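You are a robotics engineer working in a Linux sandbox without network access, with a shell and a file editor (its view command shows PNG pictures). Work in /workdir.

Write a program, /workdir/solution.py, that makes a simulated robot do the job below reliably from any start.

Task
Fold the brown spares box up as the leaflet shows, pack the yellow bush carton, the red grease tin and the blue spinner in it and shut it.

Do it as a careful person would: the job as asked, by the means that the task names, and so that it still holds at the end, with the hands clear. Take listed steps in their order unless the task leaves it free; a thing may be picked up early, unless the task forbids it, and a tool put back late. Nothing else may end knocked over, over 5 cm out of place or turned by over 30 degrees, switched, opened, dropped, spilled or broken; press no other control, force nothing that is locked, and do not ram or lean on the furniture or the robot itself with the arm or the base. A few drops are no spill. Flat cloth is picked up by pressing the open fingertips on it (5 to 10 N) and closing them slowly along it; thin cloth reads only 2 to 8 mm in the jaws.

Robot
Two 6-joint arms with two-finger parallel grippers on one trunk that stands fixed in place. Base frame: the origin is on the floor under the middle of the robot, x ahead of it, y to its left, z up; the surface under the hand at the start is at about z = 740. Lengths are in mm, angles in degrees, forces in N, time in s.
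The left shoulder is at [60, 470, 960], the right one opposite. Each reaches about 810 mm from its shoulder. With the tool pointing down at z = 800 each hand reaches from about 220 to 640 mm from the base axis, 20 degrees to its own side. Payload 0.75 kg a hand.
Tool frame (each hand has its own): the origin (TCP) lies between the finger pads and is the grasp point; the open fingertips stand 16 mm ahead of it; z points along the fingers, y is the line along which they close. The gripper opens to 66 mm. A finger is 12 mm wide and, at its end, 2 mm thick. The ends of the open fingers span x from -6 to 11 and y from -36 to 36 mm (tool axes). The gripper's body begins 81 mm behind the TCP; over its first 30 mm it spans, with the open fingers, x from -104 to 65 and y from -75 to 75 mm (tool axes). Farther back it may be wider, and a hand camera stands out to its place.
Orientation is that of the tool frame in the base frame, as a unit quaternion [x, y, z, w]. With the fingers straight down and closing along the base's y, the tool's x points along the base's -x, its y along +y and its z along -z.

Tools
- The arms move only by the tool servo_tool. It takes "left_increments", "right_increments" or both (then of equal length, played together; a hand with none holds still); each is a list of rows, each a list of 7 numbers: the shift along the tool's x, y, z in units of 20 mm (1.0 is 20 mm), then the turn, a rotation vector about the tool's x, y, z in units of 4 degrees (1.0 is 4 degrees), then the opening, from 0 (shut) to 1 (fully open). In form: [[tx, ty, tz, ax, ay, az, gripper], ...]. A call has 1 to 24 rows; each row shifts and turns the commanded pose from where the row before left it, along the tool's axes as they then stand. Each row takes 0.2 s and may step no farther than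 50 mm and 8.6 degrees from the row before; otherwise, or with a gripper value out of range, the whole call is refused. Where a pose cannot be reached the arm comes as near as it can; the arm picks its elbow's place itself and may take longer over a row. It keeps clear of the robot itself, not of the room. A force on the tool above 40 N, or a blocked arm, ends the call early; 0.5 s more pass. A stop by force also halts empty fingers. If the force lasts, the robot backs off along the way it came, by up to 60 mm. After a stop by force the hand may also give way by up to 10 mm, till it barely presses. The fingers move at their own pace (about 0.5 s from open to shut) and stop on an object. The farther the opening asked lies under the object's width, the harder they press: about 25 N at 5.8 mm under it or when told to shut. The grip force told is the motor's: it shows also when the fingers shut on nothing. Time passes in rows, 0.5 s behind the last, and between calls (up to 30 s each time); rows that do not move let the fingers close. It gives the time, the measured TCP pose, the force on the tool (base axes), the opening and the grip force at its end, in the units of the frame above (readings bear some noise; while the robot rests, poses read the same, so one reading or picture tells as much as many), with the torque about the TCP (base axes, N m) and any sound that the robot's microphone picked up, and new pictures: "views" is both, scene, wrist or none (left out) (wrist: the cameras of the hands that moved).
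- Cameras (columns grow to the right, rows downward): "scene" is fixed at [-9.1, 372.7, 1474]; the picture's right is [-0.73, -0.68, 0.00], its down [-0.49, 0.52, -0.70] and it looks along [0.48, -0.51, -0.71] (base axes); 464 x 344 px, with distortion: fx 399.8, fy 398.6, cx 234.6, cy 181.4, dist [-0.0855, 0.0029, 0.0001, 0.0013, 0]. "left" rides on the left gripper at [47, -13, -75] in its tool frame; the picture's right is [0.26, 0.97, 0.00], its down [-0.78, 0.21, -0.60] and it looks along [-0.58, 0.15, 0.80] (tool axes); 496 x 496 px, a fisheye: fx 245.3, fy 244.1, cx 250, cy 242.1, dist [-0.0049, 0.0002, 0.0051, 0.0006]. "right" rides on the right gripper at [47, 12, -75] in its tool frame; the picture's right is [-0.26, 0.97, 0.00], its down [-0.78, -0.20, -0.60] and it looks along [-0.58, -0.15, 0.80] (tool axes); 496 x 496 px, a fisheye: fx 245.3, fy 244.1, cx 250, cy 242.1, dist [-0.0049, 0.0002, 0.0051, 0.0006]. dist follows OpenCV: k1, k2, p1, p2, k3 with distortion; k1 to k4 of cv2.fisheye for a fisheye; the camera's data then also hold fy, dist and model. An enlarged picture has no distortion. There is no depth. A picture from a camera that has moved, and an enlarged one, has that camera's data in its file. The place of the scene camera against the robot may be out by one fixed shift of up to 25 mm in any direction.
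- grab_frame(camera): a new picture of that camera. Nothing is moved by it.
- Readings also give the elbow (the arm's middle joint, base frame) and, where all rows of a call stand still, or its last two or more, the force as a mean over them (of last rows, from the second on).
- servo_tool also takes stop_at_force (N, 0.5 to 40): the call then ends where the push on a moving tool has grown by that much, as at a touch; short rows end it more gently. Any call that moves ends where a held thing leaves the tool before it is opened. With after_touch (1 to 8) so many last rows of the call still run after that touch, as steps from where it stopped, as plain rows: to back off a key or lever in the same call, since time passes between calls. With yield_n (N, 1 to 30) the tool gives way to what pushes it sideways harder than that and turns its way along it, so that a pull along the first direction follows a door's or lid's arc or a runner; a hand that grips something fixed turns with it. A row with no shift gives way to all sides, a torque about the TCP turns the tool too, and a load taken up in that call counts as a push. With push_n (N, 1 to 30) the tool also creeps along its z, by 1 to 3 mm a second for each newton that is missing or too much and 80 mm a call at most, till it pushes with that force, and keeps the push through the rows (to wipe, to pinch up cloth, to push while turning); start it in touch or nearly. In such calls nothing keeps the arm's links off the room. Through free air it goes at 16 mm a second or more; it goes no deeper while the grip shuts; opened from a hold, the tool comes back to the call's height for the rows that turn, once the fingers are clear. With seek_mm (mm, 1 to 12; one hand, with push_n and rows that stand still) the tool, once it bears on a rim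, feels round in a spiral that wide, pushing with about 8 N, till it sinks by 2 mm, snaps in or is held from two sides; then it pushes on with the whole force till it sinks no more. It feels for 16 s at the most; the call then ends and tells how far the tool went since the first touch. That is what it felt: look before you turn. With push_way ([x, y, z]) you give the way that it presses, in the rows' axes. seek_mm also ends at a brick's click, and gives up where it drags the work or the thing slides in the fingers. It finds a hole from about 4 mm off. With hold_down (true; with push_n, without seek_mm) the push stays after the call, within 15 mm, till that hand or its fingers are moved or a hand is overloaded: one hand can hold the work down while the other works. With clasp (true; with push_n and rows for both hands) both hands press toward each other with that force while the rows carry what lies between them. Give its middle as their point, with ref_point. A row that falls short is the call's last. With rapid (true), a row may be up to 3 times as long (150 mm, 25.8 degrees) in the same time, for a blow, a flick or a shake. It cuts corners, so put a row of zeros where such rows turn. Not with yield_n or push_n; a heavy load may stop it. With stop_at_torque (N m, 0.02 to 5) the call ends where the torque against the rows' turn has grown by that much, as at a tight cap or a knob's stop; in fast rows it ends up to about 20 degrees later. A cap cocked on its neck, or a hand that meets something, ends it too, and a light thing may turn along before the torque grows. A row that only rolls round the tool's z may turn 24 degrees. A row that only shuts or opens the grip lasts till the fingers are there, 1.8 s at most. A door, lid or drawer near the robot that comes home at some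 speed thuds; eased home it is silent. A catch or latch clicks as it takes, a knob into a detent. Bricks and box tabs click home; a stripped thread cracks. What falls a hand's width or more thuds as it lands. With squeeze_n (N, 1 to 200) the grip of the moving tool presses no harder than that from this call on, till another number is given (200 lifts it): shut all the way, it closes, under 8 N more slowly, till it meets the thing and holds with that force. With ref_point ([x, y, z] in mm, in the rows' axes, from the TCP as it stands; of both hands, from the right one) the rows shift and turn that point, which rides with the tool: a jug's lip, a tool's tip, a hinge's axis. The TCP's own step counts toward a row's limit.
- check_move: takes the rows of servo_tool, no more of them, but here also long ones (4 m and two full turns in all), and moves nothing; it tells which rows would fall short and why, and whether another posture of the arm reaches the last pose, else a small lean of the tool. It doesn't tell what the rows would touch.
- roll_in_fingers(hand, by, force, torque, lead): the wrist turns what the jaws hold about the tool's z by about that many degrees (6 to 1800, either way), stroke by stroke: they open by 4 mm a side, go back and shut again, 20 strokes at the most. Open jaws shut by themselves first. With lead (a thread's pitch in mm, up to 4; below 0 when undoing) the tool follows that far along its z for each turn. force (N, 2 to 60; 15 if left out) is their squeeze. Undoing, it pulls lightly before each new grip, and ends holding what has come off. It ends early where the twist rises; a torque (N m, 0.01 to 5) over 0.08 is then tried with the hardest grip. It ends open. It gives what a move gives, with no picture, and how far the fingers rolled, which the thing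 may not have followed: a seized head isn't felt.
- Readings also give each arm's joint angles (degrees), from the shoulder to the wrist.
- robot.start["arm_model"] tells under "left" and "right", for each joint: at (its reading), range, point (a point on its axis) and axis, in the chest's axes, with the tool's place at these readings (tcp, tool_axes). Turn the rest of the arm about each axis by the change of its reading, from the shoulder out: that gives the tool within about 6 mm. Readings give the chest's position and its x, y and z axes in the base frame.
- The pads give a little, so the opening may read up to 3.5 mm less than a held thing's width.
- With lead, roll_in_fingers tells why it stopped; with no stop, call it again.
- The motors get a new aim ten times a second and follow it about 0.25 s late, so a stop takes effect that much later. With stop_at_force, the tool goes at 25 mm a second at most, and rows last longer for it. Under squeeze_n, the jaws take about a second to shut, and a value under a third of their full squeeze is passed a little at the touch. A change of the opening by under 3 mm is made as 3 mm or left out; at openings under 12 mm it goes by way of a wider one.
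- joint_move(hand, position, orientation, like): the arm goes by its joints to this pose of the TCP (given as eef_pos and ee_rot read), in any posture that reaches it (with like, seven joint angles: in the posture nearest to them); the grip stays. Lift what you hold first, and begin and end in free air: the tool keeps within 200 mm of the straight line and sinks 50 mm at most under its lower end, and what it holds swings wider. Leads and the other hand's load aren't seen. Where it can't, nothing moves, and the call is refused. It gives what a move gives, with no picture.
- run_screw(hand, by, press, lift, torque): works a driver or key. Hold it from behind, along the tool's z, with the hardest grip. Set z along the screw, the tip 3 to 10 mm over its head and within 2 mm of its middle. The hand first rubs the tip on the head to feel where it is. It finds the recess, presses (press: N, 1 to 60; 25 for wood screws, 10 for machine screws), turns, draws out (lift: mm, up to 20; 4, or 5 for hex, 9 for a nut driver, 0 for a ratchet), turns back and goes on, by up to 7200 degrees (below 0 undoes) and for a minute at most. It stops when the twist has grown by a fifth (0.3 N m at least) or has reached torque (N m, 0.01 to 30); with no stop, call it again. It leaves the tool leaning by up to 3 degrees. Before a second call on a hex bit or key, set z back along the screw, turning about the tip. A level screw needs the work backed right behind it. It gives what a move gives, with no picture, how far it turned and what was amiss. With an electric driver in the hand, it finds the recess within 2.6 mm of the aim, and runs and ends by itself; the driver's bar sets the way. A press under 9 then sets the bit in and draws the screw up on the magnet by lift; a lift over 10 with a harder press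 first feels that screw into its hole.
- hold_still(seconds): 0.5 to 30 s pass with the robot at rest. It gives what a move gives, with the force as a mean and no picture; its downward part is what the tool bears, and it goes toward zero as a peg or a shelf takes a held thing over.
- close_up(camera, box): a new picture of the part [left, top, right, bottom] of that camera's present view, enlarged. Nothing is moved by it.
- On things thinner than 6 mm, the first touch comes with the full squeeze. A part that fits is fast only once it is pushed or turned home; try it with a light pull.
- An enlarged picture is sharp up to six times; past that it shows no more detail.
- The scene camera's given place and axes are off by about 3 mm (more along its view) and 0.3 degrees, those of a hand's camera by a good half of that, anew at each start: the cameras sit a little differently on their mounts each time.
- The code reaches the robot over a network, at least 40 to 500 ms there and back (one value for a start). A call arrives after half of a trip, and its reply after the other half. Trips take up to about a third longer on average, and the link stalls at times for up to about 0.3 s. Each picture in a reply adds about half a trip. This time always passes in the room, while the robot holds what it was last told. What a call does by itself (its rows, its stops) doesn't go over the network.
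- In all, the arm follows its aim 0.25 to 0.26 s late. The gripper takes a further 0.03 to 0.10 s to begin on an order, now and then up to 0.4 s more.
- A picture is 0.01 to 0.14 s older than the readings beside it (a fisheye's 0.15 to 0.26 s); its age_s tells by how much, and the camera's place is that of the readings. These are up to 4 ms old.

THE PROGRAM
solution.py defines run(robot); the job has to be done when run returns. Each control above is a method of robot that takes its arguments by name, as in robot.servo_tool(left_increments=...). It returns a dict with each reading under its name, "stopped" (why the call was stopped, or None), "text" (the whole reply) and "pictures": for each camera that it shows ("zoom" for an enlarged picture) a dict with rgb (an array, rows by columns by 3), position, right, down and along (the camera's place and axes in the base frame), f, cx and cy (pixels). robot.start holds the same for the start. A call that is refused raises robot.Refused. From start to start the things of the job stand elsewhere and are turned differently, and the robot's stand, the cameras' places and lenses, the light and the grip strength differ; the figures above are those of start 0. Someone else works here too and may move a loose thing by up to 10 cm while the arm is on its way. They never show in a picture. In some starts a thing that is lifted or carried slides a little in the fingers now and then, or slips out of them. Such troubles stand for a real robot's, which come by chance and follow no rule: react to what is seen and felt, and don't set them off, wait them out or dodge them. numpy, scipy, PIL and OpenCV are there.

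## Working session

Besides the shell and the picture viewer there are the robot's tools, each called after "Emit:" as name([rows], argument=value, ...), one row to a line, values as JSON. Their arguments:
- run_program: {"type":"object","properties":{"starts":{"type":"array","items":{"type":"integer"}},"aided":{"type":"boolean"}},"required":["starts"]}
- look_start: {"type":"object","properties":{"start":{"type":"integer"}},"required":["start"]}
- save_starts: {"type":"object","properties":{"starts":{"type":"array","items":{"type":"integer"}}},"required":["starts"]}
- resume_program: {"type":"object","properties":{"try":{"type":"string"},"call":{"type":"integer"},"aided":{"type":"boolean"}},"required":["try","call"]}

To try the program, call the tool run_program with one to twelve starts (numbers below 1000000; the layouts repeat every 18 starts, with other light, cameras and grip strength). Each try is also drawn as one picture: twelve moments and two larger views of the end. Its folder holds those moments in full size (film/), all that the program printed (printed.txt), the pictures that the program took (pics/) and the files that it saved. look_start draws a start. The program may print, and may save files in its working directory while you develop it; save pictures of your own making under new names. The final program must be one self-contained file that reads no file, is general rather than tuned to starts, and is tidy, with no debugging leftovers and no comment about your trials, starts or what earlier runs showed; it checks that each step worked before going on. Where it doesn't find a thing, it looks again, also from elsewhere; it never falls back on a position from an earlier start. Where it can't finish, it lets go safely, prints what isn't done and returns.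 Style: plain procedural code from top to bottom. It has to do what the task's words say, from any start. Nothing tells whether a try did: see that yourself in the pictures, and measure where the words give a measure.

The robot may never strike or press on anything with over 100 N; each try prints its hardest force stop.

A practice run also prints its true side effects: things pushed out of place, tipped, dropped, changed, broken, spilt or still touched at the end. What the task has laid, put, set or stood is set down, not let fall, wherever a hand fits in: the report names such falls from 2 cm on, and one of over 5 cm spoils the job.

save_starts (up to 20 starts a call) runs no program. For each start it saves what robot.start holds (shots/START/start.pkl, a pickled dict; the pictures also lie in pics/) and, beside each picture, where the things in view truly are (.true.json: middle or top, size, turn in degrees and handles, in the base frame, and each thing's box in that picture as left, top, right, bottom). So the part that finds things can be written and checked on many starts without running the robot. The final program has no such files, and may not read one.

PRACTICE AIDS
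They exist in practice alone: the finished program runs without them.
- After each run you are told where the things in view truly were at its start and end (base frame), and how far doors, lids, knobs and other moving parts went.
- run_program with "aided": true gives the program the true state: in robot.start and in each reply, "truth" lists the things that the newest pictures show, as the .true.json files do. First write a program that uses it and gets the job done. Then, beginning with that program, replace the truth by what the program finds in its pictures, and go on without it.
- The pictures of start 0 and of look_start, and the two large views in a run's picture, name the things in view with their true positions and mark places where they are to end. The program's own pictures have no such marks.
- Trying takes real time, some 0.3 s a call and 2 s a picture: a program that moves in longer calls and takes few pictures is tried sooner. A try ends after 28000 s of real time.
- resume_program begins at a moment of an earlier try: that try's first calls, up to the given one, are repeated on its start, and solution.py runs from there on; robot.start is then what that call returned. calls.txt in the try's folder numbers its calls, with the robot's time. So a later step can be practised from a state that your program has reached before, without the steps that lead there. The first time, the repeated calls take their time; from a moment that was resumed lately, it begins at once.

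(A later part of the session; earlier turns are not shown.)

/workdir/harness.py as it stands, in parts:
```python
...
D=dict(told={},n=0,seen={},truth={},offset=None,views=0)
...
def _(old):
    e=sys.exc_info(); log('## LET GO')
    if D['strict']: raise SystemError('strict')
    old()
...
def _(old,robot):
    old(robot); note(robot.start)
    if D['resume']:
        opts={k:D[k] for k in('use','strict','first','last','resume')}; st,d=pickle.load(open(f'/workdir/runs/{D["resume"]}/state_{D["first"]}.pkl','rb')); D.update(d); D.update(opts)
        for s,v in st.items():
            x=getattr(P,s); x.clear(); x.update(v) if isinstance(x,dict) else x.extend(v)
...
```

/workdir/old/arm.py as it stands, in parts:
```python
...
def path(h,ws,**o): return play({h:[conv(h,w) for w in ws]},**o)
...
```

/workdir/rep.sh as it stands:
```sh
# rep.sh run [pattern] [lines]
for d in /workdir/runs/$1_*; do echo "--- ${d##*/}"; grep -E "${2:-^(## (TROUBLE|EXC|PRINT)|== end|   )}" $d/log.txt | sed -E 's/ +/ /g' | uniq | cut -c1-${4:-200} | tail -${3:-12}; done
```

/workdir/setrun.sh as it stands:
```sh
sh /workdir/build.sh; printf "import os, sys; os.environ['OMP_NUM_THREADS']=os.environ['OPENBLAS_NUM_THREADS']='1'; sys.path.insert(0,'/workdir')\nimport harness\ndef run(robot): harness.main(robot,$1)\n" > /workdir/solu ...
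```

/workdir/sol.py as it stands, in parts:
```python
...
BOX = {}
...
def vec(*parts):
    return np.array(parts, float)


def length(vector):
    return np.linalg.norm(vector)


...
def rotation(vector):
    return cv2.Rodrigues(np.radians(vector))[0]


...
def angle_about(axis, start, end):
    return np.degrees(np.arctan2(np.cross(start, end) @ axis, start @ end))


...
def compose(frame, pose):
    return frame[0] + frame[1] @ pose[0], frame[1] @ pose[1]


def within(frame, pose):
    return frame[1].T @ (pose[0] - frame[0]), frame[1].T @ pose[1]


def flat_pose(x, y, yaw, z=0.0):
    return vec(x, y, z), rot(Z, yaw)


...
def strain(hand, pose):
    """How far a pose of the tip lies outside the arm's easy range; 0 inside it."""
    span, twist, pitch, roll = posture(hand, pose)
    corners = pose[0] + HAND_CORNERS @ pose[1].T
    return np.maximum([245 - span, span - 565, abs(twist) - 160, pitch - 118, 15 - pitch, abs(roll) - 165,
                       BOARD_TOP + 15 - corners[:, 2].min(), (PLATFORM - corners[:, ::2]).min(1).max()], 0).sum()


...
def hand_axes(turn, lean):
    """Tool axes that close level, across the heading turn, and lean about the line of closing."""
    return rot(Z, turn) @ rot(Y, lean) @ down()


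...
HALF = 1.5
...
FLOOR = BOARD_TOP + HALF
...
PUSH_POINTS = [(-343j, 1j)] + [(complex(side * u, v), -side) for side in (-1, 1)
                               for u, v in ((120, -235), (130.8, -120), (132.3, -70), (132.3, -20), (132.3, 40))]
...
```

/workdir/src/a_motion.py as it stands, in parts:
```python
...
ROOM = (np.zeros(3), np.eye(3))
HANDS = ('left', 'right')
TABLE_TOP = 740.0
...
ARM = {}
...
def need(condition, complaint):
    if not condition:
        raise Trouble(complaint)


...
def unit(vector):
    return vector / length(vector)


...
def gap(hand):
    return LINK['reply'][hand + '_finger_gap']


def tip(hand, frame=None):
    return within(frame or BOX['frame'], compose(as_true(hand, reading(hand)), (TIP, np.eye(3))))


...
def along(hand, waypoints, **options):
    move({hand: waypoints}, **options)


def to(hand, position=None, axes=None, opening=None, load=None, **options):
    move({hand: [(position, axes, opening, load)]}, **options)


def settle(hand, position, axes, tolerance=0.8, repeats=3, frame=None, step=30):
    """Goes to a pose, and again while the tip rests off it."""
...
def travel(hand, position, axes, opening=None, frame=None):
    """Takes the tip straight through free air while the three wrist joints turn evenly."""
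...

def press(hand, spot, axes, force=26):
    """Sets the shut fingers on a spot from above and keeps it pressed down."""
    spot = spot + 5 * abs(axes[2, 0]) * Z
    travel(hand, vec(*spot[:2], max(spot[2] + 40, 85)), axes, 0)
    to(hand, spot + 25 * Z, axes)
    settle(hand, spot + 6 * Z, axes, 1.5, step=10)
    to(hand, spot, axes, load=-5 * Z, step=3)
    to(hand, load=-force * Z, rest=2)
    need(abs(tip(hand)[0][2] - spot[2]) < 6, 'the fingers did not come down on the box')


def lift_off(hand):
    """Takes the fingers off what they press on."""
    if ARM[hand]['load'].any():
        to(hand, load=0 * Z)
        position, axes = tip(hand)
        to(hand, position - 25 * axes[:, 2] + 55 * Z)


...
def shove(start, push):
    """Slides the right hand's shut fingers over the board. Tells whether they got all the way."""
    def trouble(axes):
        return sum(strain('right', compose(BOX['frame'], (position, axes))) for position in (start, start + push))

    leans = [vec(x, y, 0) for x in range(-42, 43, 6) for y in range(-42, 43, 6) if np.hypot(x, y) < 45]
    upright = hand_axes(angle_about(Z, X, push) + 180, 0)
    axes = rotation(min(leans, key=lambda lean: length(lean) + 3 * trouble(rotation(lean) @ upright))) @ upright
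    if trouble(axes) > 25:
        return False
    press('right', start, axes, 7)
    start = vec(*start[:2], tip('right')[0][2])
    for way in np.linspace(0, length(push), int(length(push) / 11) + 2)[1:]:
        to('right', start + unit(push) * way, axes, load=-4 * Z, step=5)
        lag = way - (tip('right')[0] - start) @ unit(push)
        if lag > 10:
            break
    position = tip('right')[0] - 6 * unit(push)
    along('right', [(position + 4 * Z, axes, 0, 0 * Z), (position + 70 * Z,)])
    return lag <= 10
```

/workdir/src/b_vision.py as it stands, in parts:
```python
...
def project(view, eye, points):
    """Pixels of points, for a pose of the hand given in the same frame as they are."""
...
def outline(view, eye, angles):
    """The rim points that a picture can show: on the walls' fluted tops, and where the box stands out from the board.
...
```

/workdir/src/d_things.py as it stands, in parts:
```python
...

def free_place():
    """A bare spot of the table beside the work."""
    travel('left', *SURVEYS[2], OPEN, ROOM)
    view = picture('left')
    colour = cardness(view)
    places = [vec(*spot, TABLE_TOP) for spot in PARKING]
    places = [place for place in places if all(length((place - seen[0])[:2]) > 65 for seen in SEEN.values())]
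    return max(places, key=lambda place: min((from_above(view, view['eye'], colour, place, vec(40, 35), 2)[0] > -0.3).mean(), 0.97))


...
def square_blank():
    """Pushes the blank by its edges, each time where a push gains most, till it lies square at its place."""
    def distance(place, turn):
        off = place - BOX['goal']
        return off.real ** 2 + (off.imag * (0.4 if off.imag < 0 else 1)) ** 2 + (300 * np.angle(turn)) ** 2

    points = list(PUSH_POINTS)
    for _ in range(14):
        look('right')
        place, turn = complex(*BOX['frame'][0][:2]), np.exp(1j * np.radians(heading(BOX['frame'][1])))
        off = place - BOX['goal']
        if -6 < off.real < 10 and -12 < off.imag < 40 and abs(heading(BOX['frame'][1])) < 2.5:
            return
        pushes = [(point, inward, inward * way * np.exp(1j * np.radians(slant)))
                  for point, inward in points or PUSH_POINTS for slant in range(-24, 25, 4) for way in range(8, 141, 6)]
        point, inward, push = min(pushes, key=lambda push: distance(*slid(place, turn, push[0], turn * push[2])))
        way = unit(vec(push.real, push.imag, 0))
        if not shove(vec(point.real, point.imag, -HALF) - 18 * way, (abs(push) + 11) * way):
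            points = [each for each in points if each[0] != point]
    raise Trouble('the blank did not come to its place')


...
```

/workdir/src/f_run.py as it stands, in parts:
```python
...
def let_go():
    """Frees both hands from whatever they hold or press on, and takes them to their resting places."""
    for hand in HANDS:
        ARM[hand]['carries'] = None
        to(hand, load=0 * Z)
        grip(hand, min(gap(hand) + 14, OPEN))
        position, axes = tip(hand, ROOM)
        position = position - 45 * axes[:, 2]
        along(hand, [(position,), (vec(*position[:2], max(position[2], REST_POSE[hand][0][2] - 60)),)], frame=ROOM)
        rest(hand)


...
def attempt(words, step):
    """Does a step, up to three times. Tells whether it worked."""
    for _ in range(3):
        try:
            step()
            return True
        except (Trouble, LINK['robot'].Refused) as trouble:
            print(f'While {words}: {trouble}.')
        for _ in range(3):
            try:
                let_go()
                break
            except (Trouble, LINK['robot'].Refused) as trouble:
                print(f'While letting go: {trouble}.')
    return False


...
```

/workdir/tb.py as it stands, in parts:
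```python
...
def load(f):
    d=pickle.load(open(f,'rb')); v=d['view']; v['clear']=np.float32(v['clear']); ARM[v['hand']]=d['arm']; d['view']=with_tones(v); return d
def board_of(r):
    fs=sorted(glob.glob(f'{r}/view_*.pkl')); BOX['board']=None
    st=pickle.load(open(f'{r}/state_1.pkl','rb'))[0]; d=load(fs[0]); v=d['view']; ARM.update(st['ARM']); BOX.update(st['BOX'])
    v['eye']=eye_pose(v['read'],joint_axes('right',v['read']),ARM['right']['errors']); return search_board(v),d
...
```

```bash
cd /workdir; sed -n '/== step 2/,$p' runs/090_start15/log.txt | sed 's/square_blank>//; s/ +/ /g' | grep -v "travel\|settle" | cut -c1-120 | sed -n '1,32p'; echo; sed -n '/== step 2/,$p' runs/090_start2/log.txt | sed 's/square_blank>//' | cut -c1-130 | tail -9;  tail -12 runs/090_start12/log.txt | cut -c1-150
```

```text
== step 2 bringing the blank within reach call 145 t 254.8 cpu 11
## look 148 r True 99 [ 468.8 -130.9] 1.2 err [ 0.3 -0.2 -0. ] 
150 shove>press r [ 146. -127.   25.] e [-1.9 -1.2  0.4] Fz 4 g 0.0 | box-0,0,0 
152 shove>press r [ 146. -127.   -1.] e [-1.7 -0.8 -0.1] Fz 12 g 0.0 | box-0,0,0 
153 shove>press r [ 146. -127.   -1.] e [-0.  0. -0.] Fz 11 g 0.0 | box-0,0,0 
154 shove r [ 139. -128.   -0.] e [ 1.1 -5.3  0.3] Fz -3 g 0.0 | box-0,0,0 
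155 shove r [ 130. -127.   -0.] e [ 1.6 -7.9  0.3] Fz -2 g 0.0 | box-4,2,-0 
156 shove r [ 122. -125.   -0.] e [ 3.2 -9.1  0.4] Fz -3 g 0.0 | box-11,5,-0 
157 shove r [ 111. -121.   -0.] e [ 2.3 -9.3  0.2] Fz -3 g 0.0 | box-21,9,-0 
158 shove r [  99. -115.   -0.] e [ 0.1 -6.8  0.4] Fz -4 g 0.0 | box-33,15,-0 
159 shove r [  91. -113.   -0.] e [ 1.2 -8.2  0.3] Fz -3 g 0.0 | box-41,19,-0 
160 shove r [  82. -111.   -0.] e [ 1.8 -9.   0.3] Fz -2 g 0.0 | box-49,23,-1 
161 shove r [  73. -108.   -0.] e [  2.6 -10.    0.3] Fz -2 g 0.0 | box-57,26,-1 
162 shove r [  64. -105.   -0.] e [  3.5 -10.2   0.3] Fz -3 g 0.0 | box-66,30,-1 
163 shove r [  54. -101.   -0.] e [ 2.7 -9.6  0.5] Fz -3 g 0.0 | box-75,35,-1 
164 shove r [  59. -103.   71.] e [-0.1 -0.2  1.2] Fz -8 g 0.0 | box-77,36,-1 
## look 167 r True 0 98 [391.8 -96.6] 0.0 err [ 0.7  0.  -0.2] 
169 shove>press r [  -1. -361.   24.] e [-1.1 -0.4  0.6] Fz 6 g 0.0 | box-0,-0,-0 
171 shove>press r [   0. -361.   -2.] e [ 0.   0.4 -0.4] Fz 8 g 0.0 | box-0,-0,-0 
172 shove>press r [   0. -361.   -2.] e [0. 0. 0.] Fz 9 g 0.0 | box-0,-0,-0 
173 shove r [   0. -361.   -2.] e [  0.  -10.5   0.2] Fz 8 g 0.0 | box-0,-0,-0 
174 shove r [  -2. -367.   68.] e [-1.9 -0.8 -0. ] Fz -8 g 0.0 | box-0,-0,-0 
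## look 177 r True 97 [391.3 -96.3] -0.0 err [ 0.3  0.2 -0.2] 
179 shove>press r [ 134. -242.   23.] e [-2.8 -0.2 -0.4] Fz 4 g 0.0 | box0,-0,-0 
182 shove>press r [ 137. -242.   -2.] e [ 0.2 -0.1 -0.2] Fz 8 g 0.0 | box0,-0,-0 
183 shove>press r [ 137. -243.   -2.] e [ 0.  -0.1 -0.2] Fz 10 g 0.0 | box0,-0,-0 
184 shove r [ 128. -242.   -2.] e [ 0.6 -3.8  0.2] Fz -4 g 0.0 | box-0,-0,0 
185 shove r [ 119. -239.   -1.] e [ 1.4 -4.8  0.4] Fz -3 g 0.0 | box-3,1,-1 
186 shove r [ 108. -233.   -2.] e [-0.5 -3.6  0.2] Fz -3 g 0.0 | box-8,3,-3 
187 shove r [ 112. -236.   69.] e [-0.9 -0.3  0.6] Fz -8 g 0.0 | box-8,3,-3 
## look 190 r True 97 [384.6 -93.7] -2.5 err [ 1.  -0.   0.2] 
193 shove>press r [-137. -242.   25.] e [-0.4  0.  -0. ] Fz 5 g 0.0 | box-1,0,-0 

141 shove>press>settle r [ 145. -128.    3.] e [-2.  -1.  -2.2] Fz 0 g 0.0 | box0,-0,-0 
142 shove>press>settle r [ 149. -127.    9.] e [1.5 0.3 3.6] Fz 0 g 0.0 | box0,-0,-0 
143 shove>press r [ 142. -128.   -8.] e [-4.8 -0.6 -7.4] Fz 5 g 0.0 | box0,-0,-0 
144 shove>press r [ 143. -128.   -9.] e [ 0.1 -0.1 -0.1] Fz 6 g 0.0 | box0,-0,-0 
## TROUBLE 144 shove>press the fingers did not come down on the box
## PRINT While bringing the blank within reach: the fingers did not come down on the box.
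## LET GO
## EXC SystemError('strict') ['run:1660', 'attempt:1650']
== end 144 251.4 cpu 10 eNF=-0 sN=0 fw=0 top=-0 in=-0 eNB=0 bk=-0 eFF=0 sF=0 eFB=0 lid=0 wN=0 tk=0 wF=0
61 park>take>close_on>settle l [ 38. 321.  11.] e [ 0.2 -0.4 -0. ] Fz 4 g 65.9 | box-1,-0,0 
62 park>take>close_on>settle l [ 38. 321.   3.] e [-0.1 -0.2 -0.5] Fz 4 g 65.9 | box-1,-0,0 
63 park>take>close_on l [ 39. 320.  -2.] e [ 1.2 -1.6  3.8] Fz 11 g 65.9 | box-1,-0,0 
64 park>take>close_on l [ 38. 321.   3.] e [-0.5 -0.1 -0.2] Fz -8 g 65.9 | box-1,-0,0 
65 park>take>close_on l [ 39. 320.   5.] e [ 0.6 -1.2  1.8] Fz -1 g 42.9 | box-1,-0,0 
   >> 66 stopped in row 4 (left hand): the held thing left the tool; the commanded pose is now the measured one
## TROUBLE 66 park>take>close_on a thing slipped out of the fingers
66 park>take>close_on l [ 38. 320.  35.] e [ 0.2 -1.1  0.9] Fz 0 g 0.0 | box-1,-0,0 
## PRINT While clearing the board: a thing slipped out of the fingers.
## LET GO
## EXC SystemError('strict') ['run:1660', 'attempt:1650']
== end 66 123.5 cpu 8 sN=0 fw=0 eNF=-0 top=-0 in=-0 bk=0 sF=0 eNB=0 eFF=-0 eFB=0 lid=-0 wN=0 wF=0 tk=0
```

```bash
cd /workdir; sed -n '/== step 2/,$p' runs/090_start10/log.txt | sed 's/square_blank>//; s/ +/ /g' | grep -v "travel\|settle\|press" | sed -E 's/ +/ /g; s/ g 0.0//; s/shove r//' | cut -c1-90 | sed -n '1,30p'; python3 - <<'E'
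import sys; sys.path.insert(0,'/workdir')
from sol import *
for x0,y0 in((352,-103),(352,0),(365,-147),(365,0),(493,-263)):
  BOX['frame']=flat_pose(x0,y0,0,FLOOR); out=[]
  for point,inward in PUSH_POINTS:
    way=vec(inward.real,complex(inward).imag,0); start=vec(point.real,point.imag,-HALF)-18*way; push=40*way
    tr=lambda axes:sum(strain('right', compose(BOX['frame'], (p, axes))) for p in (start, start + push))
    leans = [vec(x, y, 0) for x in range(-42, 43, 6) for y in range(-42, 43, 6) if np.hypot(x, y) < 45]; up=hand_axes(angle_about(Z, X, push) + 180, 0)
    l=min(leans, key=lambda lean: length(lean) + 3 * tr(rotation(lean) @ up)); out.append(f"{point.real:.0f},{point.imag:.0f}:{l[0]:.0f},{l[1]:.0f}={tr(rotation(l)@up):.0f}")
  print(x0,y0,*out)
E
```

```text
== step 2 bringing the blank within reach call 130 t 212.7 cpu 11
## look 133 r True 98 [353.5 -99.7] 0.4 err [ 0.3 -0.2 -0. ] 
139  [ -1. -361. 1.] e [ -1.4 -11.1 0.1] Fz 12 | box-1,0,0 
140  [ -1. -366. 73.] e [-0.6 1.6 2. ] Fz -6 | box-1,0,0 
## look 143 r True 99 [353.6 -99.8] 0.4 err [ 0.4 -0.3 -0. ] 
150  [-147. -127. 2.] e [-9.4 -4.1 0.3] Fz 16 | box-0,0,-0 
151  [-154. -130. 73.] e [-1.5 -0.7 1.3] Fz -7 | box-0,0,-0 
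## look 155 r True 99 [353.3 -99.6] 0.4 err [ 0.1 -0.1 0. ] 
162  [-135. -242. 1.] e [-7.9 -3.9 0.2] Fz 22 | box-0,0,-0 
163  [-135. -242. 1.] e [-16.5 -7.8 0.2] Fz 28 | box-0,0,-0 
164  [-140. -246. 70.] e [ 0.2 -1.2 -0.9] Fz -9 | box-0,0,-0 
## look 168 r True 99 [353.6 -99.8] 0.4 err [ 0.4 -0.3 -0. ] 
176  [-147. -78. 1.] e [-6.4 -4.1 0. ] Fz 14 | box-0,0,0 
177  [-143. -75. 1.] e [-11.6 -4.9 0.5] Fz 15 | box-0,0,0 
178  [-150. -78. 68.] e [-1. -1.3 -3.3] Fz -7 | box-0,0,0 
## look 182 r True 99 [353.5 -99.9] 0.4 err [ 0.3 -0.4 -0. ] 
189  [-147. -25. -0.] e [-7.7 -2.7 -0.1] Fz 15 | box-0,0,0 
190  [-147. -25. 0.] e [-17.3 -5.9 0.2] Fz 23 | box-0,0,0 
191  [-151. -28. 69.] e [ 1.4 -0.5 -0.8] Fz -7 | box-0,0,0 
## look 195 r True 98 [353.8 -99.7] 0.4 err [ 0.6 -0.2 -0. ] 
203  [-148. 33. -0.] e [-6.6 -3.2 0.2] Fz 14 | box-1,0,0 
204  [-147. 33. -0.] e [-13.7 -6.1 0.4] Fz 18 | box-1,0,0 
205  [-152. 31. 71.] e [0.4 0.5 0.9] Fz -7 | box-1,0,0 
## look 209 r True 98 [353.3 -99.8] 0.4 err [ 0.2 -0.5 -0. ] 
215  [ 129. -242. 1.] e [ 0.8 -3.7 0.1] Fz -4 | box-0,0,0 
216  [ 119. -239. 1.] e [ 0.3 -4.3 -0. ] Fz -4 | box-3,2,-1 
217  [ 124. -241. 74.] e [-1.2 0.5 3.1] Fz -6 | box-4,2,-1 
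## look 220 r True 99 [350.5 -98.2] -0.8 err [ 0.7 -0.3 -0.1] 
227  [ 128. -241. 1.] e [-0.3 -3. -0.2] Fz -3 | box-1,0,0 
228  [ 119. -238. 1.] e [ 0.2 -3. -0.3] Fz -5 | box-3,2,-1 
352 -103 -0,-343:0,0=0 -120,-235:-6,12=0 -131,-120:0,12=1 -132,-70:0,18=0 -132,-20:0,18=0 -132,40:0,18=0 120,-235:0,0=0 131,-120:0,0=0 132,-70:0,0=0 132,-20:0,0=0 132,40:6,-12=0
352 0 -0,-343:0,0=0 -120,-235:0,12=0 -131,-120:0,12=1 -132,-70:0,18=0 -132,-20:0,18=0 -132,40:6,18=0 120,-235:0,0=0 131,-120:0,0=1 132,-70:6,-12=0 132,-20:12,-18=0 132,40:24,-24=0
365 -147 -0,-343:0,0=0 -120,-235:-6,18=0 -131,-120:0,12=0 -132,-70:0,12=0 -132,-20:0,12=0 -132,40:0,12=0 120,-235:0,0=0 131,-120:0,0=0 132,-70:0,0=0 132,-20:0,0=0 132,40:6,-6=0
365 0 -0,-343:0,0=0 -120,-235:0,12=0 -131,-120:0,12=0 -132,-70:0,12=0 -132,-20:0,12=0 -132,40:0,12=0 120,-235:0,0=0 131,-120:0,-6=0 132,-70:6,-12=0 132,-20:12,-18=0 132,40:30,-18=1
493 -263 -0,-343:0,0=0 -120,-235:6,0=0 -131,-120:0,0=0 -132,-70:0,0=0 -132,-20:0,0=0 -132,40:0,0=0 120,-235:0,-6=0 131,-120:0,-12=0 132,-70:0,-12=0 132,-20:12,-12=0 132,40:12,-18=0
```

```bash
cd /workdir; python3 - <<'E'
s=open('src/a_motion.py').read()
a=s.index('def press('); b=s.index('def lift_off')
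s=s[:a]+'''def touch_down(hand, spot, axes, force):
    """Sets the shut fingers on a spot from above and presses. Gives the spot as the tip should read it, and how much higher it does."""
    spot = spot + 5 * abs(axes[2, 0]) * Z
    travel(hand, vec(*spot[:2], max(spot[2] + 40, 85)), axes, 0)
    to(hand, spot + 25 * Z, axes)
    settle(hand, spot + 6 * Z, axes, 1.5, step=10)
    to(hand, spot, axes, load=-5 * Z, step=3)
    to(hand, load=-force * Z, rest=2)
    return spot, tip(hand)[0][2] - spot[2]


def press(hand, spot, axes, force=26):
    """Keeps the box pressed down at a spot."""
    need(abs(touch_down(hand, spot, axes, force)[1]) < 6, 'the fingers did not come down on the box')


'''+s[b:]
a=s.index("    press('right', start, axes, 7)")
s=s[:a]+'''    start, excess = touch_down('right', start, axes, 7)
    start[2] += excess * (abs(excess) < 4) + 1
    to('right', start + 6 * Z - 4 * unit(push), axes, load=0 * Z)
    lift = 0
    for way in np.linspace(0, length(push), int(length(push) / 10) + 2):
        to('right', start + unit(push) * way + lift * Z, axes, step=5)
        offset = tip('right')[0] - start
        lag = way - offset @ unit(push)
        if lag > 12:
            break
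        lift += 1 if lag > 4 else -0.6 * offset[2]
    position = tip('right')[0] - 6 * unit(push)
    along('right', [(position + 4 * Z, axes), (position + 70 * Z,)])
    return lag <= 12

'''
s=s.replace('"""Slides the right hand\'s shut fingers over the board.','"""Skims the right hand\'s shut fingers over the board.')
open('src/a_motion.py','w').write(s)
s=open('src/d_things.py').read()
s=s.replace("points = list(PUSH_POINTS)\n    for _ in range(14):","points = PUSH_POINTS * 2\n    for _ in range(16):")
s=s.replace("for point, inward in points or PUSH_POINTS for","for point, inward in set(points) for")
s=s.replace("            points = [each for each in points if each[0] != point]\n","            points.remove((point, inward))\n")
s=s.replace('''def free_place():''','''def put_down():
    """Lowers whatever the left hand carries till something bears it."""
    position = tip('left', ROOM)[0]
    for height in np.arange(position[2], TABLE_TOP + 5, -4):
        to('left', vec(*position[:2], height), frame=ROOM)
        if tip('left', ROOM)[0][2] > height + 4:
            return


def free_place():''')
open('src/d_things.py','w').write(s)
s=open('src/f_run.py').read()
s=s.replace('''    for hand in HANDS:
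        ARM[hand]['carries'] = None
        to(hand, load''','''    carried, ARM['left']['carries'] = ARM['left']['carries'], None
    if carried and gap('left') > 25:
        put_down()
    for hand in HANDS:
        to(hand, load''')
s=s.replace('''    """Does a step, up to three times. Tells whether it worked."""
    for _ in range(3):''','''    """Does a step, and again if it goes wrong. Tells whether it worked."""
    for _ in range(6 if step in (clear_the_board, pack_things) else 3):''')
open('src/f_run.py','w').write(s)
s=open('harness.py').read()
s=s.replace("    if D['strict']: raise SystemError('strict')","    D['lets']=D.get('lets',0)+1\n    if D['strict'] and D['lets']>=D['strict']: raise SystemError('strict')")
s=s.replace("D.update(d); D.update(opts)","D.update(d); D.update(opts); D['lets']=0")
open('harness.py','w').write(s)
E
sh setrun.sh "use='vision',strict=2"
```

```text
(no output)
```

Emit:
run_program(starts=[12,2], aided=true)

```text
start 12: the program ran to its end; ended at 1473 s after 661 calls; force stops 0; side effects: spares box is still touched; picture: runs/091_start12/film.png
truly, at the start (base frame, mm): brown spares box middle [365.0, -147.0, 749.0], turned 179.0 degrees; yellow bush carton middle [513.0, 110.0, 758.0], turned 100.0 degrees; brown spares box inside top [365.0, -149.0, 751.0], turned 179.0 degrees; red grease tin middle [408.0, 173.0, 758.0], turned -112.0 degrees; blue spinner middle [311.0, 127.0, 758.0], turned -105.0 degrees; brown spares box right side middle [257.0, -146.0, 749.0], turned to -0.0 degrees (shut 90.0, open 0.0); brown spares box front wall middle [366.0, -35.0, 749.0], turned to -0.0 degrees (shut 90.0, open 0.0); black work board middle [364.0, -194.0, 744.0], turned -91.0 degrees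; brown spares box right front ear middle [259.0, -33.0, 749.0], turned to -0.0 degrees (shut 90.0, open 0.0); brown spares box wall top middle [366.0, -6.0, 749.0], turned to -0.0 degrees (shut 90.0, open 0.0); brown spares box inner wall middle [366.0, 23.0, 749.0], turned to 0.0 degrees (shut 90.0, open 0.0); brown spares box back wall middle [364.0, -259.0, 749.0], turned to -0.0 degrees (shut 90.0, open 0.0); brown spares box left side middle [472.0, -148.0, 749.0], turned to -0.0 degrees (shut 90.0, open 0.0); brown spares box right back ear middle [257.0, -258.0, 749.0], turned to 0.0 degrees (shut 90.0, open 0.0); brown spares box left front ear middle [473.0, -35.0, 749.0], turned to -0.0 degrees (shut 90.0, open 0.0); brown spares box left back ear middle [471.0, -260.0, 749.0], turned to 0.0 degrees (shut 90.0, open 0.0)
truly, at the end (base frame, mm): brown spares box middle [373.0, 2.0, 749.0], turned 177.0 degrees; yellow bush carton middle [333.0, 505.0, 750.0], turned 89.0 degrees; brown spares box inside top [372.0, 1.0, 751.0], turned 177.0 degrees; red grease tin middle [328.0, 344.0, 750.0], turned -112.0 degrees; blue spinner middle [332.0, 425.0, 750.0], turned -105.0 degrees; brown spares box front wall middle [378.0, 114.0, 749.0], turned to 0.0 degrees (shut 90.0, open 0.0); brown spares box right side middle [290.0, 6.0, 775.0], turned to 86.6 degrees (shut 90.0, open 0.0); brown spares box right front ear middle [288.0, 118.0, 775.0], turned to -12.1 degrees (shut 90.0, open 0.0); brown spares box wall top middle [379.0, 143.0, 749.0], turned to -0.0 degrees (shut 90.0, open 0.0); brown spares box inner wall middle [380.0, 172.0, 749.0], turned to -0.0 degrees (shut 90.0, open 0.0); brown spares box left front ear middle [483.0, 110.0, 756.0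], turned to -0.0 degrees (shut 90.0, open 0.0); brown spares box left side middle [479.0, -3.0, 756.0], turned to 15.8 degrees (shut 90.0, open 0.0); brown spares box back wall middle [368.0, -110.0, 749.0], turned to 0.0 degrees (shut 90.0, open 0.0); brown spares box right back ear middle [279.0, -105.0, 775.0], turned to -12.1 degrees (shut 90.0, open 0.0); brown spares box left back ear middle [473.0, -114.0, 756.0], turned to -0.0 degrees (shut 90.0, open 0.0); black work board middle [362.0, -191.0, 744.0], turned -90.0 degrees
truly, parts that move: brown spares box right side turns from 90 (shut) to 0 (open) degrees: -0 at the start, -0 to 145.9 on the way, 86.6 at the end; brown spares box front wall turns from 90 (shut) to 0 (open) degrees: -0 at the start, -0 to 0.1 on the way, 0 at the end; brown spares box right front ear turns from 90 (shut) to 0 (open) degrees: -0 at the start, -27.2 to -0 on the way, -12.1 at the end; brown spares box wall top turns from 90 (shut) to 0 (open) degrees: -0 at the start, -0 to -0 on the way, -0 at the end; brown spares box inner wall turns from 90 (shut) to 0 (open) degrees: 0 at the start, 0 to 0 on the way, -0 at the end; brown spares box back wall turns from 90 (shut) to 0 (open) degrees: -0 at the start, -0 to -0 on the way, 0 at the end; brown spares box left side turns from 90 (shut) to 0 (open) degrees: -0 at the start, -0 to 31.4 on the way, 15.8 at the end; brown spares box right back ear turns from 90 (shut) to 0 (open) degrees: 0 at the start, -27.1 to 0 on the way, -12.1 at the end
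While folding the sides: the far side does not stand.
While folding the sides: the far side does not stand.

start 2: the program ran to its end; ended at 588 s after 333 calls; force stops 0; side effects: none; picture: runs/091_start2/film.png
truly, at the start (base frame, mm): brown spares box middle [493.0, -263.0, 749.0], turned -180.0 degrees; yellow bush carton middle [503.0, -4.0, 758.0], turned 1.0 degrees; brown spares box inside top [493.0, -265.0, 751.0], turned -180.0 degrees; red grease tin middle [467.0, 133.0, 758.0], turned 124.0 degrees; blue spinner middle [300.0, 7.0, 758.0], turned 158.0 degrees; brown spares box right front ear middle [385.0, -152.0, 749.0], turned to -0.0 degrees (shut 90.0, open 0.0); brown spares box right side middle [386.0, -264.0, 749.0], turned to -0.0 degrees (shut 90.0, open 0.0); black work board middle [449.0, -239.0, 744.0], turned -88.0 degrees; brown spares box front wall middle [492.0, -151.0, 749.0], turned to -0.0 degrees (shut 90.0, open 0.0); brown spares box wall top middle [492.0, -122.0, 749.0], turned to -0.0 degrees (shut 90.0, open 0.0); brown spares box inner wall middle [492.0, -94.0, 749.0], turned to -0.0 degrees (shut 90.0, open 0.0); brown spares box right back ear middle [387.0, -376.0, 749.0], turned to 0.0 degrees (shut 90.0, open 0.0); brown spares box back wall middle [494.0, -376.0, 749.0], turned to -0.0 degrees (shut 90.0, open 0.0); brown spares box left front ear middle [599.0, -150.0, 749.0], turned to -0.0 degrees (shut 90.0, open 0.0); brown spares box left side middle [600.0, -263.0, 749.0], turned to -0.0 degrees (shut 90.0, open 0.0); purple plug middle [543.0, 241.0, 746.0], turned 90.0 degrees
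truly, at the end (base frame, mm): brown spares box middle [394.0, -2.0, 750.0], turned 179.0 degrees; yellow bush carton middle [323.0, 513.0, 750.0], turned -89.0 degrees; brown spares box inside top [394.0, -4.0, 751.0], turned 179.0 degrees; red grease tin middle [323.0, 353.0, 750.0], turned 124.0 degrees; blue spinner middle [321.0, 430.0, 750.0], turned 158.0 degrees; brown spares box inner wall middle [396.0, 168.0, 750.0], turned to 0.0 degrees (shut 90.0, open 0.0); brown spares box lid flap middle [391.0, -324.0, 750.0], turned to -0.0 degrees (shut 90.0, open 0.0); brown spares box wall top middle [396.0, 139.0, 750.0], turned to 0.0 degrees (shut 90.0, open 0.0); white plug middle [543.0, 325.0, 746.0], turned 90.0 degrees; brown spares box right front ear middle [288.0, 112.0, 750.0], turned to -0.0 degrees (shut 90.0, open 0.0); red plug middle [543.0, 283.0, 746.0], turned 90.0 degrees; brown spares box front wall middle [395.0, 110.0, 750.0], turned to -0.0 degrees (shut 90.0, open 0.0); purple plug middle [543.0, 241.0, 746.0], turned 90.0 degrees; brown spares box right lid wing middle [295.0, -224.0, 750.0], turned to 0.0 degrees (shut 90.0, open 0.0); brown spares box lid middle [392.0, -221.0, 750.0], turned to 0.0 degrees (shut 90.0, open 0.0); black work board middle [449.0, -239.0, 744.0], turned -88.0 degrees
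truly, parts that move: brown spares box right front ear turns from 90 (shut) to 0 (open) degrees: -0 at the start, -0 to -0 on the way, -0 at the end; brown spares box right side turns from 90 (shut) to 0 (open) degrees: -0 at the start, -0 to -0 on the way, 0 at the end; brown spares box front wall turns from 90 (shut) to 0 (open) degrees: -0 at the start, -0 to -0 on the way, -0 at the end; brown spares box wall top turns from 90 (shut) to 0 (open) degrees: -0 at the start, -0 to -0 on the way, 0 at the end; brown spares box inner wall turns from 90 (shut) to 0 (open) degrees: -0 at the start, -0 to -0 on the way, 0 at the end; brown spares box right back ear turns from 90 (shut) to 0 (open) degrees: 0 at the start, 0 to 0 on the way, 0 at the end; brown spares box back wall turns from 90 (shut) to 0 (open) degrees: -0 at the start, -0 to -0 on the way, -0 at the end; brown spares box left front ear turns from 90 (shut) to 0 (open) degrees: -0 at the start, -0 to -0 on the way, 0 at the end
While bringing the blank within reach: the sights of the blank do not agree.
While bringing the blank within reach: a hand did not make out the blank.
```

```bash
cd /workdir; sh rep.sh 091 '^(## (look|cal|TROUBLE|EXC)|== step|   )' 48 150 | sed 's/## look //; s/True //'
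```

```text
--- 091_start12
 >> anchor right [-0.2 -0.2 -1.9 -0.1 0.1 -0. ]
## cal [0.2 0.7 0.7 0.2 0.5 0.3 0.4 0.4 0.5 0.5] [ 1.7 -0.2 0.7 -1. 2.2 1. 0.1 0.8 -0.4 -0.7 -0.8 0.9 -0.1 -0.1 0. ] [ 0.5 -0.2 0.4 1.9 -3.7 -3.4 -0.1
## cal [0.2 0.7 0.8 0.2 0.5 0.3 0.4 0.4 0.5 0.5] [ 1.7 -0.2 0.7 -1. 2.2 1. 0.1 0.8 -0.3 -0.7 -0.8 0.9 -0.1 -0.1 0. ] [ 0.5 -0.1 0.3 1.9 -3.6 -3.4 -0.1
== step 1 clearing the board call 46 t 89.3 cpu 7
== step 2 bringing the blank within reach call 130 t 232.2 cpu 11
133 r 99 [ 369.9 -140.5] 0.7 err [ 0.3 -0.3 -0.1] 
150 r 94 [ 369.7 -119. ] 0.6 err [ 0.5 -3.9 -0.3] 
174 r 27 99 [368.4 -6.9] 0.1 err [ 1.1 -1. -0.2] 
192 r 98 [384.8 2.2] 0.4 err [-0.1 -1.1 0. ] 
## cal [0.7 1. 0.9 0.6 0.9 0.6 0.7 0.5 1. 0.9 0.9 0.5 1.4 0.8 1.3 0.5 2.3 0.8 1.1 1.1 1. 1.2 0.6 0.7 0.6] [ 1.7 0.1 0.3 -1. 2.4 0.8 0.1 0.9 0.3 -0.2 -
## cal [0.7 0.9 0.9 0.7 0.9 0.6 0.8 0.5 1. 0.9 1. 0.6 1.5 0.8 1.3 0.5 2.3 0.8 1.1 1.1 1. 1.2 0.6 0.7 0.6] [ 1.7 0.1 0.3 -1. 2.4 0.8 0.1 0.9 0.3 -0.2 -
## cal [0.7 0.9 0.9 0.7 0.9 0.6 0.8 0.5 1. 0.9 1. 0.6 1.5 0.8 1.3 0.5 2.3 0.8 1.1 1.1 1. 1.2 0.6 0.7 0.6] [ 1.7 0.1 0.3 -1. 2.4 0.8 0.1 0.9 0.3 -0.2 -
== step 3 folding the sides call 261 t 474.9 cpu 21
264 r 97 [385.6 4.4] 0.5 err [-0.2 0.9 0.1] 
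274 r 98 [385.6 4.4] 0.5 err [-0.1 1. 0. ] 
293 r 98 [384.5 5.5] 0.7 err [-0.2 1.1 -0.2] 
314 r 98 [384.1 6.1] 0.9 err [ 0.1 1.1 -0. ] 
 !! right fold_side>sweep_side>settle plat=192
 !! right fold_side>sweep_side plat=195
326 r 96 [384.2 5.9] 0.9 err [ 0.1 0.7 -0.2] sN=62
339 r 97 [384.6 6.3] 1.0 err [ 0.6 0.9 -0.3] sN=87 eNF=-11 eNB=-12
344 r 96 [384.1 6.3] 1.1 err [ 0.1 1. -0.2] 
354 r 98 [384.3 6.7] 1.1 err [ 0.3 0.9 -0.3] 
374 r 98 [382.3 7.3] 0.6 err [ 0.2 0.7 -0.1] 
387 r 97 [379.2 6.4] -1.0 err [0.6 1.1 0. ] sF=61(16)
398 r 97 [379.2 6.4] -1.2 err [ 0.8 1.2 -0.1] sF=66(16) eFF=-3(-0) eFB=-1
412 r 97 [379.3 6.5] -1.2 err [ 1.1 0.9 -0.1] sF=67(16) eFF=-3(-0) eFB=-1
426 r 96 [379.4 6.9] -1.3 err [ 1.2 0.8 -0.2] sF=67(16) eFF=-3(-0) eFB=-1
440 r 96 [379.5 7. ] -1.3 err [ 1.3 0.9 -0.3] sF=67(16) eFF=-3(-0) eFB=-1
451 r 95 [379.3 7. ] -1.3 err [ 1.3 0.9 -0.3] sF=67(16) eFF=-3(-0) eFB=-1
464 r 97 [379.4 6.8] -1.3 err [ 1.4 0.8 -0.4] sF=67(16) eFF=-3(-0) eFB=-1
478 r 96 [379.4 6.7] -1.3 err [ 1.4 0.7 -0.4] sF=67(16) eFF=-3(-0) eFB=-2(0)
490 r 98 [379.5 6.8] -1.3 err [ 1.5 0.7 -0.4] sF=67(16) eFF=-3(-0) eFB=-1
501 r 96 [378.6 7.4] -1.1 err [ 0.8 1.2 -0.2] sF=66(16)
510 r 96 [378.8 7.3] -1.1 err [ 1. 1.1 -0.3] sF=66(16) eFF=-3(-0)
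515 r 96 [378.6 7. ] -1.2 err [ 0.8 0.8 -0.3] sF=65(16) eFF=-3(-0)
523 r 96 [378.5 7.2] -1.2 err [ 0.7 1. -0.4] sF=65(16) eFF=-3(-0)
536 r 96 [377.9 8.2] -1.4 err [ 1.3 0.8 -0.2] sF=67(16) eFF=-3(-0) eFB=-2(0)
550 r 96 [377.7 8.8] -1.4 err [ 1.6 0.8 -0.1] sF=67(16) eFF=-3(-0) eFB=-1
564 r 96 [377.4 9. ] -1.4 err [ 1.9 0.8 -0.2] sF=67(16) eFF=-3(-0) eFB=-2(0)
578 r 96 [377.1 9.1] -1.4 err [ 1.6 0.7 -0.1] sF=67(16) eFF=-3(-0) eFB=-1
592 r 96 [376.9 9.6] -1.4 err [ 1.5 0.9 -0. ] sF=67(16) eFF=-3(-0) eFB=-1
605 r 97 [376.9 9.7] -1.3 err [ 1.8 0.8 -0.3] sF=68(16) eFF=-3(-0) eFB=-1
619 r 98 [376.8 9.6] -1.3 err [ 1.7 0.7 -0.3] sF=67(16) eFF=-3(-0) eFB=-1
633 r 98 [376.5 9.4] -1.4 err [ 1.4 0.5 -0.3] sF=66(16) eFF=-3(-0) eFB=-2(-0)
647 r 96 [376.3 9.5] -1.4 err [ 1.4 0.6 -0.4] sF=67(16) eFF=-3(-0) eFB=-1
661 r 96 [376.5 9.5] -1.3 err [ 1.5 0.6 -0.3] sF=67(16) eFF=-3(-0) eFB=-1
## EXC SystemError('strict') ['run:1679', 'attempt:1669']
--- 091_start2
== step 0 finding the blank call 0 t 0.0 cpu 1
 >> anchor left [ 0.2 -0.1 -2.4 0.3 0.1 -0. ]
 >> anchor right [ 0. 0.2 -2.3 -0.1 0.2 -0. ]
## cal [0.6 0.4 0.6 0.4 0.7 1.1 0.7 1.2] [ 0.6 -0. -0. -1.7 0.5 3.5 -0. 1.6 -0.5 2. -0.3 -2.6 -0.1 0.1 0. ] [-0.8 -0. -0.2 1. 1.7 0.2 0. -1.6 -0.5 1.4
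## cal [0.6 0.4 0.6 0.4 0.7 1.1 0.7 1.2] [ 0.6 -0. -0. -1.7 0.5 3.5 -0. 1.5 -0.5 2. -0.3 -2.6 -0.1 0.1 0. ] [-0.8 0. -0.2 1. 1.7 0.2 0. -1.5 -0.6 1.4 
== step 1 clearing the board call 49 t 89.0 cpu 6
== step 2 bringing the blank within reach call 133 t 236.9 cpu 10
136 r 99 [ 490.8 -266.4] 0.4 err [ 0.1 0.2 -0.1] 
161 r 0 99 [ 388.9 -239.7] -3.9 err [ 0.8 0.3 -0.1] 
189 r 19 98 [ 395.2 -101.8] -1.4 err [ 0.4 -0.2 -0.2] 
211 r 19 97 [398.2 -5.4] -0.8 err [ 1.8 0.4 -0.2] 
226 r 93 35 [394.5 -4.8] -0.9 err [ 2.6 0.4 -0.2] 
## cal [ 1. 0.6 1. 0.9 1.2 1.5 2.3 4.3 0.8 1.2 1. 1.4 0.7 7.4 4.2 1.6 15.7 43.2] [ 0.7 -1.5 1.8 -1.7 0.2 3.3 -0.5 2.4 1.8 3.1 1.6 2.8 0.1 0.1 0. ] [-0
## TROUBLE 274 calibrate the sights of the blank do not agree
285 r 96 [388.4 -2.7] -0.3 err [ 0.1 0.5 -0.3] 
## TROUBLE 333 calibrate a hand did not make out the blank
## EXC SystemError('strict') ['run:1679', 'attempt:1669']
```

```bash
cd /workdir; grep -E "^3(6[0-9]|7[0-9]|8[0-6]) " runs/091_start12/log.txt | sed -E 's/fold_side>//; s/ +/ /g' | cut -c1-110 | tail -16; cat > /tmp/a.py <<'E'
import sys; sys.path.insert(0,'/workdir')
from tb import *
from PIL import Image
ims=[]; r='runs/091_start2'; B=board_of(r)[0]; BOX['board']=B
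for f in sorted(glob.glob(r+'/view_*.pkl')):
    d=load(f); v=d['view']
    if 'calibrate' not in d['where'] or not 226<v['id']<275: continue
    BOX.update(frame=d['frame'],angles=d['angles']); eye=within(d['own'],v['eye'])
    im=v['rgb'].copy(); o=list(outline(v,eye,BOX['angles'])); cv2.polylines(im,[np.int32(project(v,v['eye'],B))],True,(0,0,255))
    for p in o[3]: cv2.circle(im,(int(p[0]+.5),int(p[1]+.5)),1,(0,255,0))
    cv2.putText(im,f"{v['id']} n={len(o[0])}",(35,24),0,.7,(255,255,255),2); ims.append(cv2.resize(im[:400],None,fx=.7,fy=.7,interpolation=cv2.INTER_AREA))
Image.fromarray(np.vstack([np.hstack(ims[i:i+5]) for i in range(0,15,5)])).save('v.png')
E
OMP_NUM_THREADS=1 python3 /tmp/a.py
```

```text
367 crack_side r [ 97. -57. 12.] e [-1.5 -1.2 -0.6] Fz 16 g 57.7 | box-2,-0,-0 sF=23
368 crack_side r [ 96. -58. 14.] e [-1.3 -1.9 -0.5] Fz 14 g 57.0 | box-2,-0,-0 sF=28
369 crack_side r [ 95. -59. 16.] e [-1.3 -2.8 -0.3] Fz 12 g 55.1 | box-2,-0,-0 sF=31
370 crack_side r [ 80. -58. 8.] e [-15.2 -2.4 -10. ] Fz 19 g 18.5 | box-2,-0,-0 sF=11
371 crack_side r [100. -57. 81.] e [ 1.6 -1.2 0.4] Fz 1 g 65.9 | box-2,-0,-0 
372 look>travel r [-10. -77. 150.] e [ 0.3 -1.9 -0.1] Fz -2 g 65.9 | box-2,-0,-0 
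375 sweep_side>travel r [116. -56. 69.] e [ 0. -1. 0.3] Fz 1 g 59.6 | box-0,-1,0 
376 sweep_side r [117. -57. 32.] e [ 1.5 -1.7 -0.9] Fz 3 g 59.6 | box-0,-1,0 
377 sweep_side>settle r [111. -57. 9.] e [ 2.3 -1.6 1.1] Fz 4 g 59.6 | box-0,-1,0 
378 sweep_side>settle r [108. -57. 6.] e [-0.5 -2.5 -2.8] Fz 5 g 59.6 | box-0,-1,0 
379 sweep_side>settle r [108. -55. 7.] e [-0.4 -0.2 -1.8] Fz -7 g 59.6 | box-0,-1,0 
380 sweep_side>settle r [108. -54. 7.] e [-0.6 0.7 -1.3] Fz -7 g 59.6 | box-0,-1,0 
381 sweep_side r [104. -55. 10.] e [ 2.3 -0.1 1.9] Fz -7 g 59.6 | box-0,-1,0 
383 sweep_side r [ 20. -53. 45.] e [-9.1 1.8 -2.9] Fz -6 g 59.6 | box-3,-2,-2 sF=16
384 sweep_side r [ 70. -57. 97.] e [-0.2 -1.9 1.9] Fz -7 g 59.6 | box-3,-2,-2 
385 look>travel r [ -9. -76. 151.] e [ 1.2 -0.6 0.5] Fz -2 g 65.9 | box-4,-2,-2 
```

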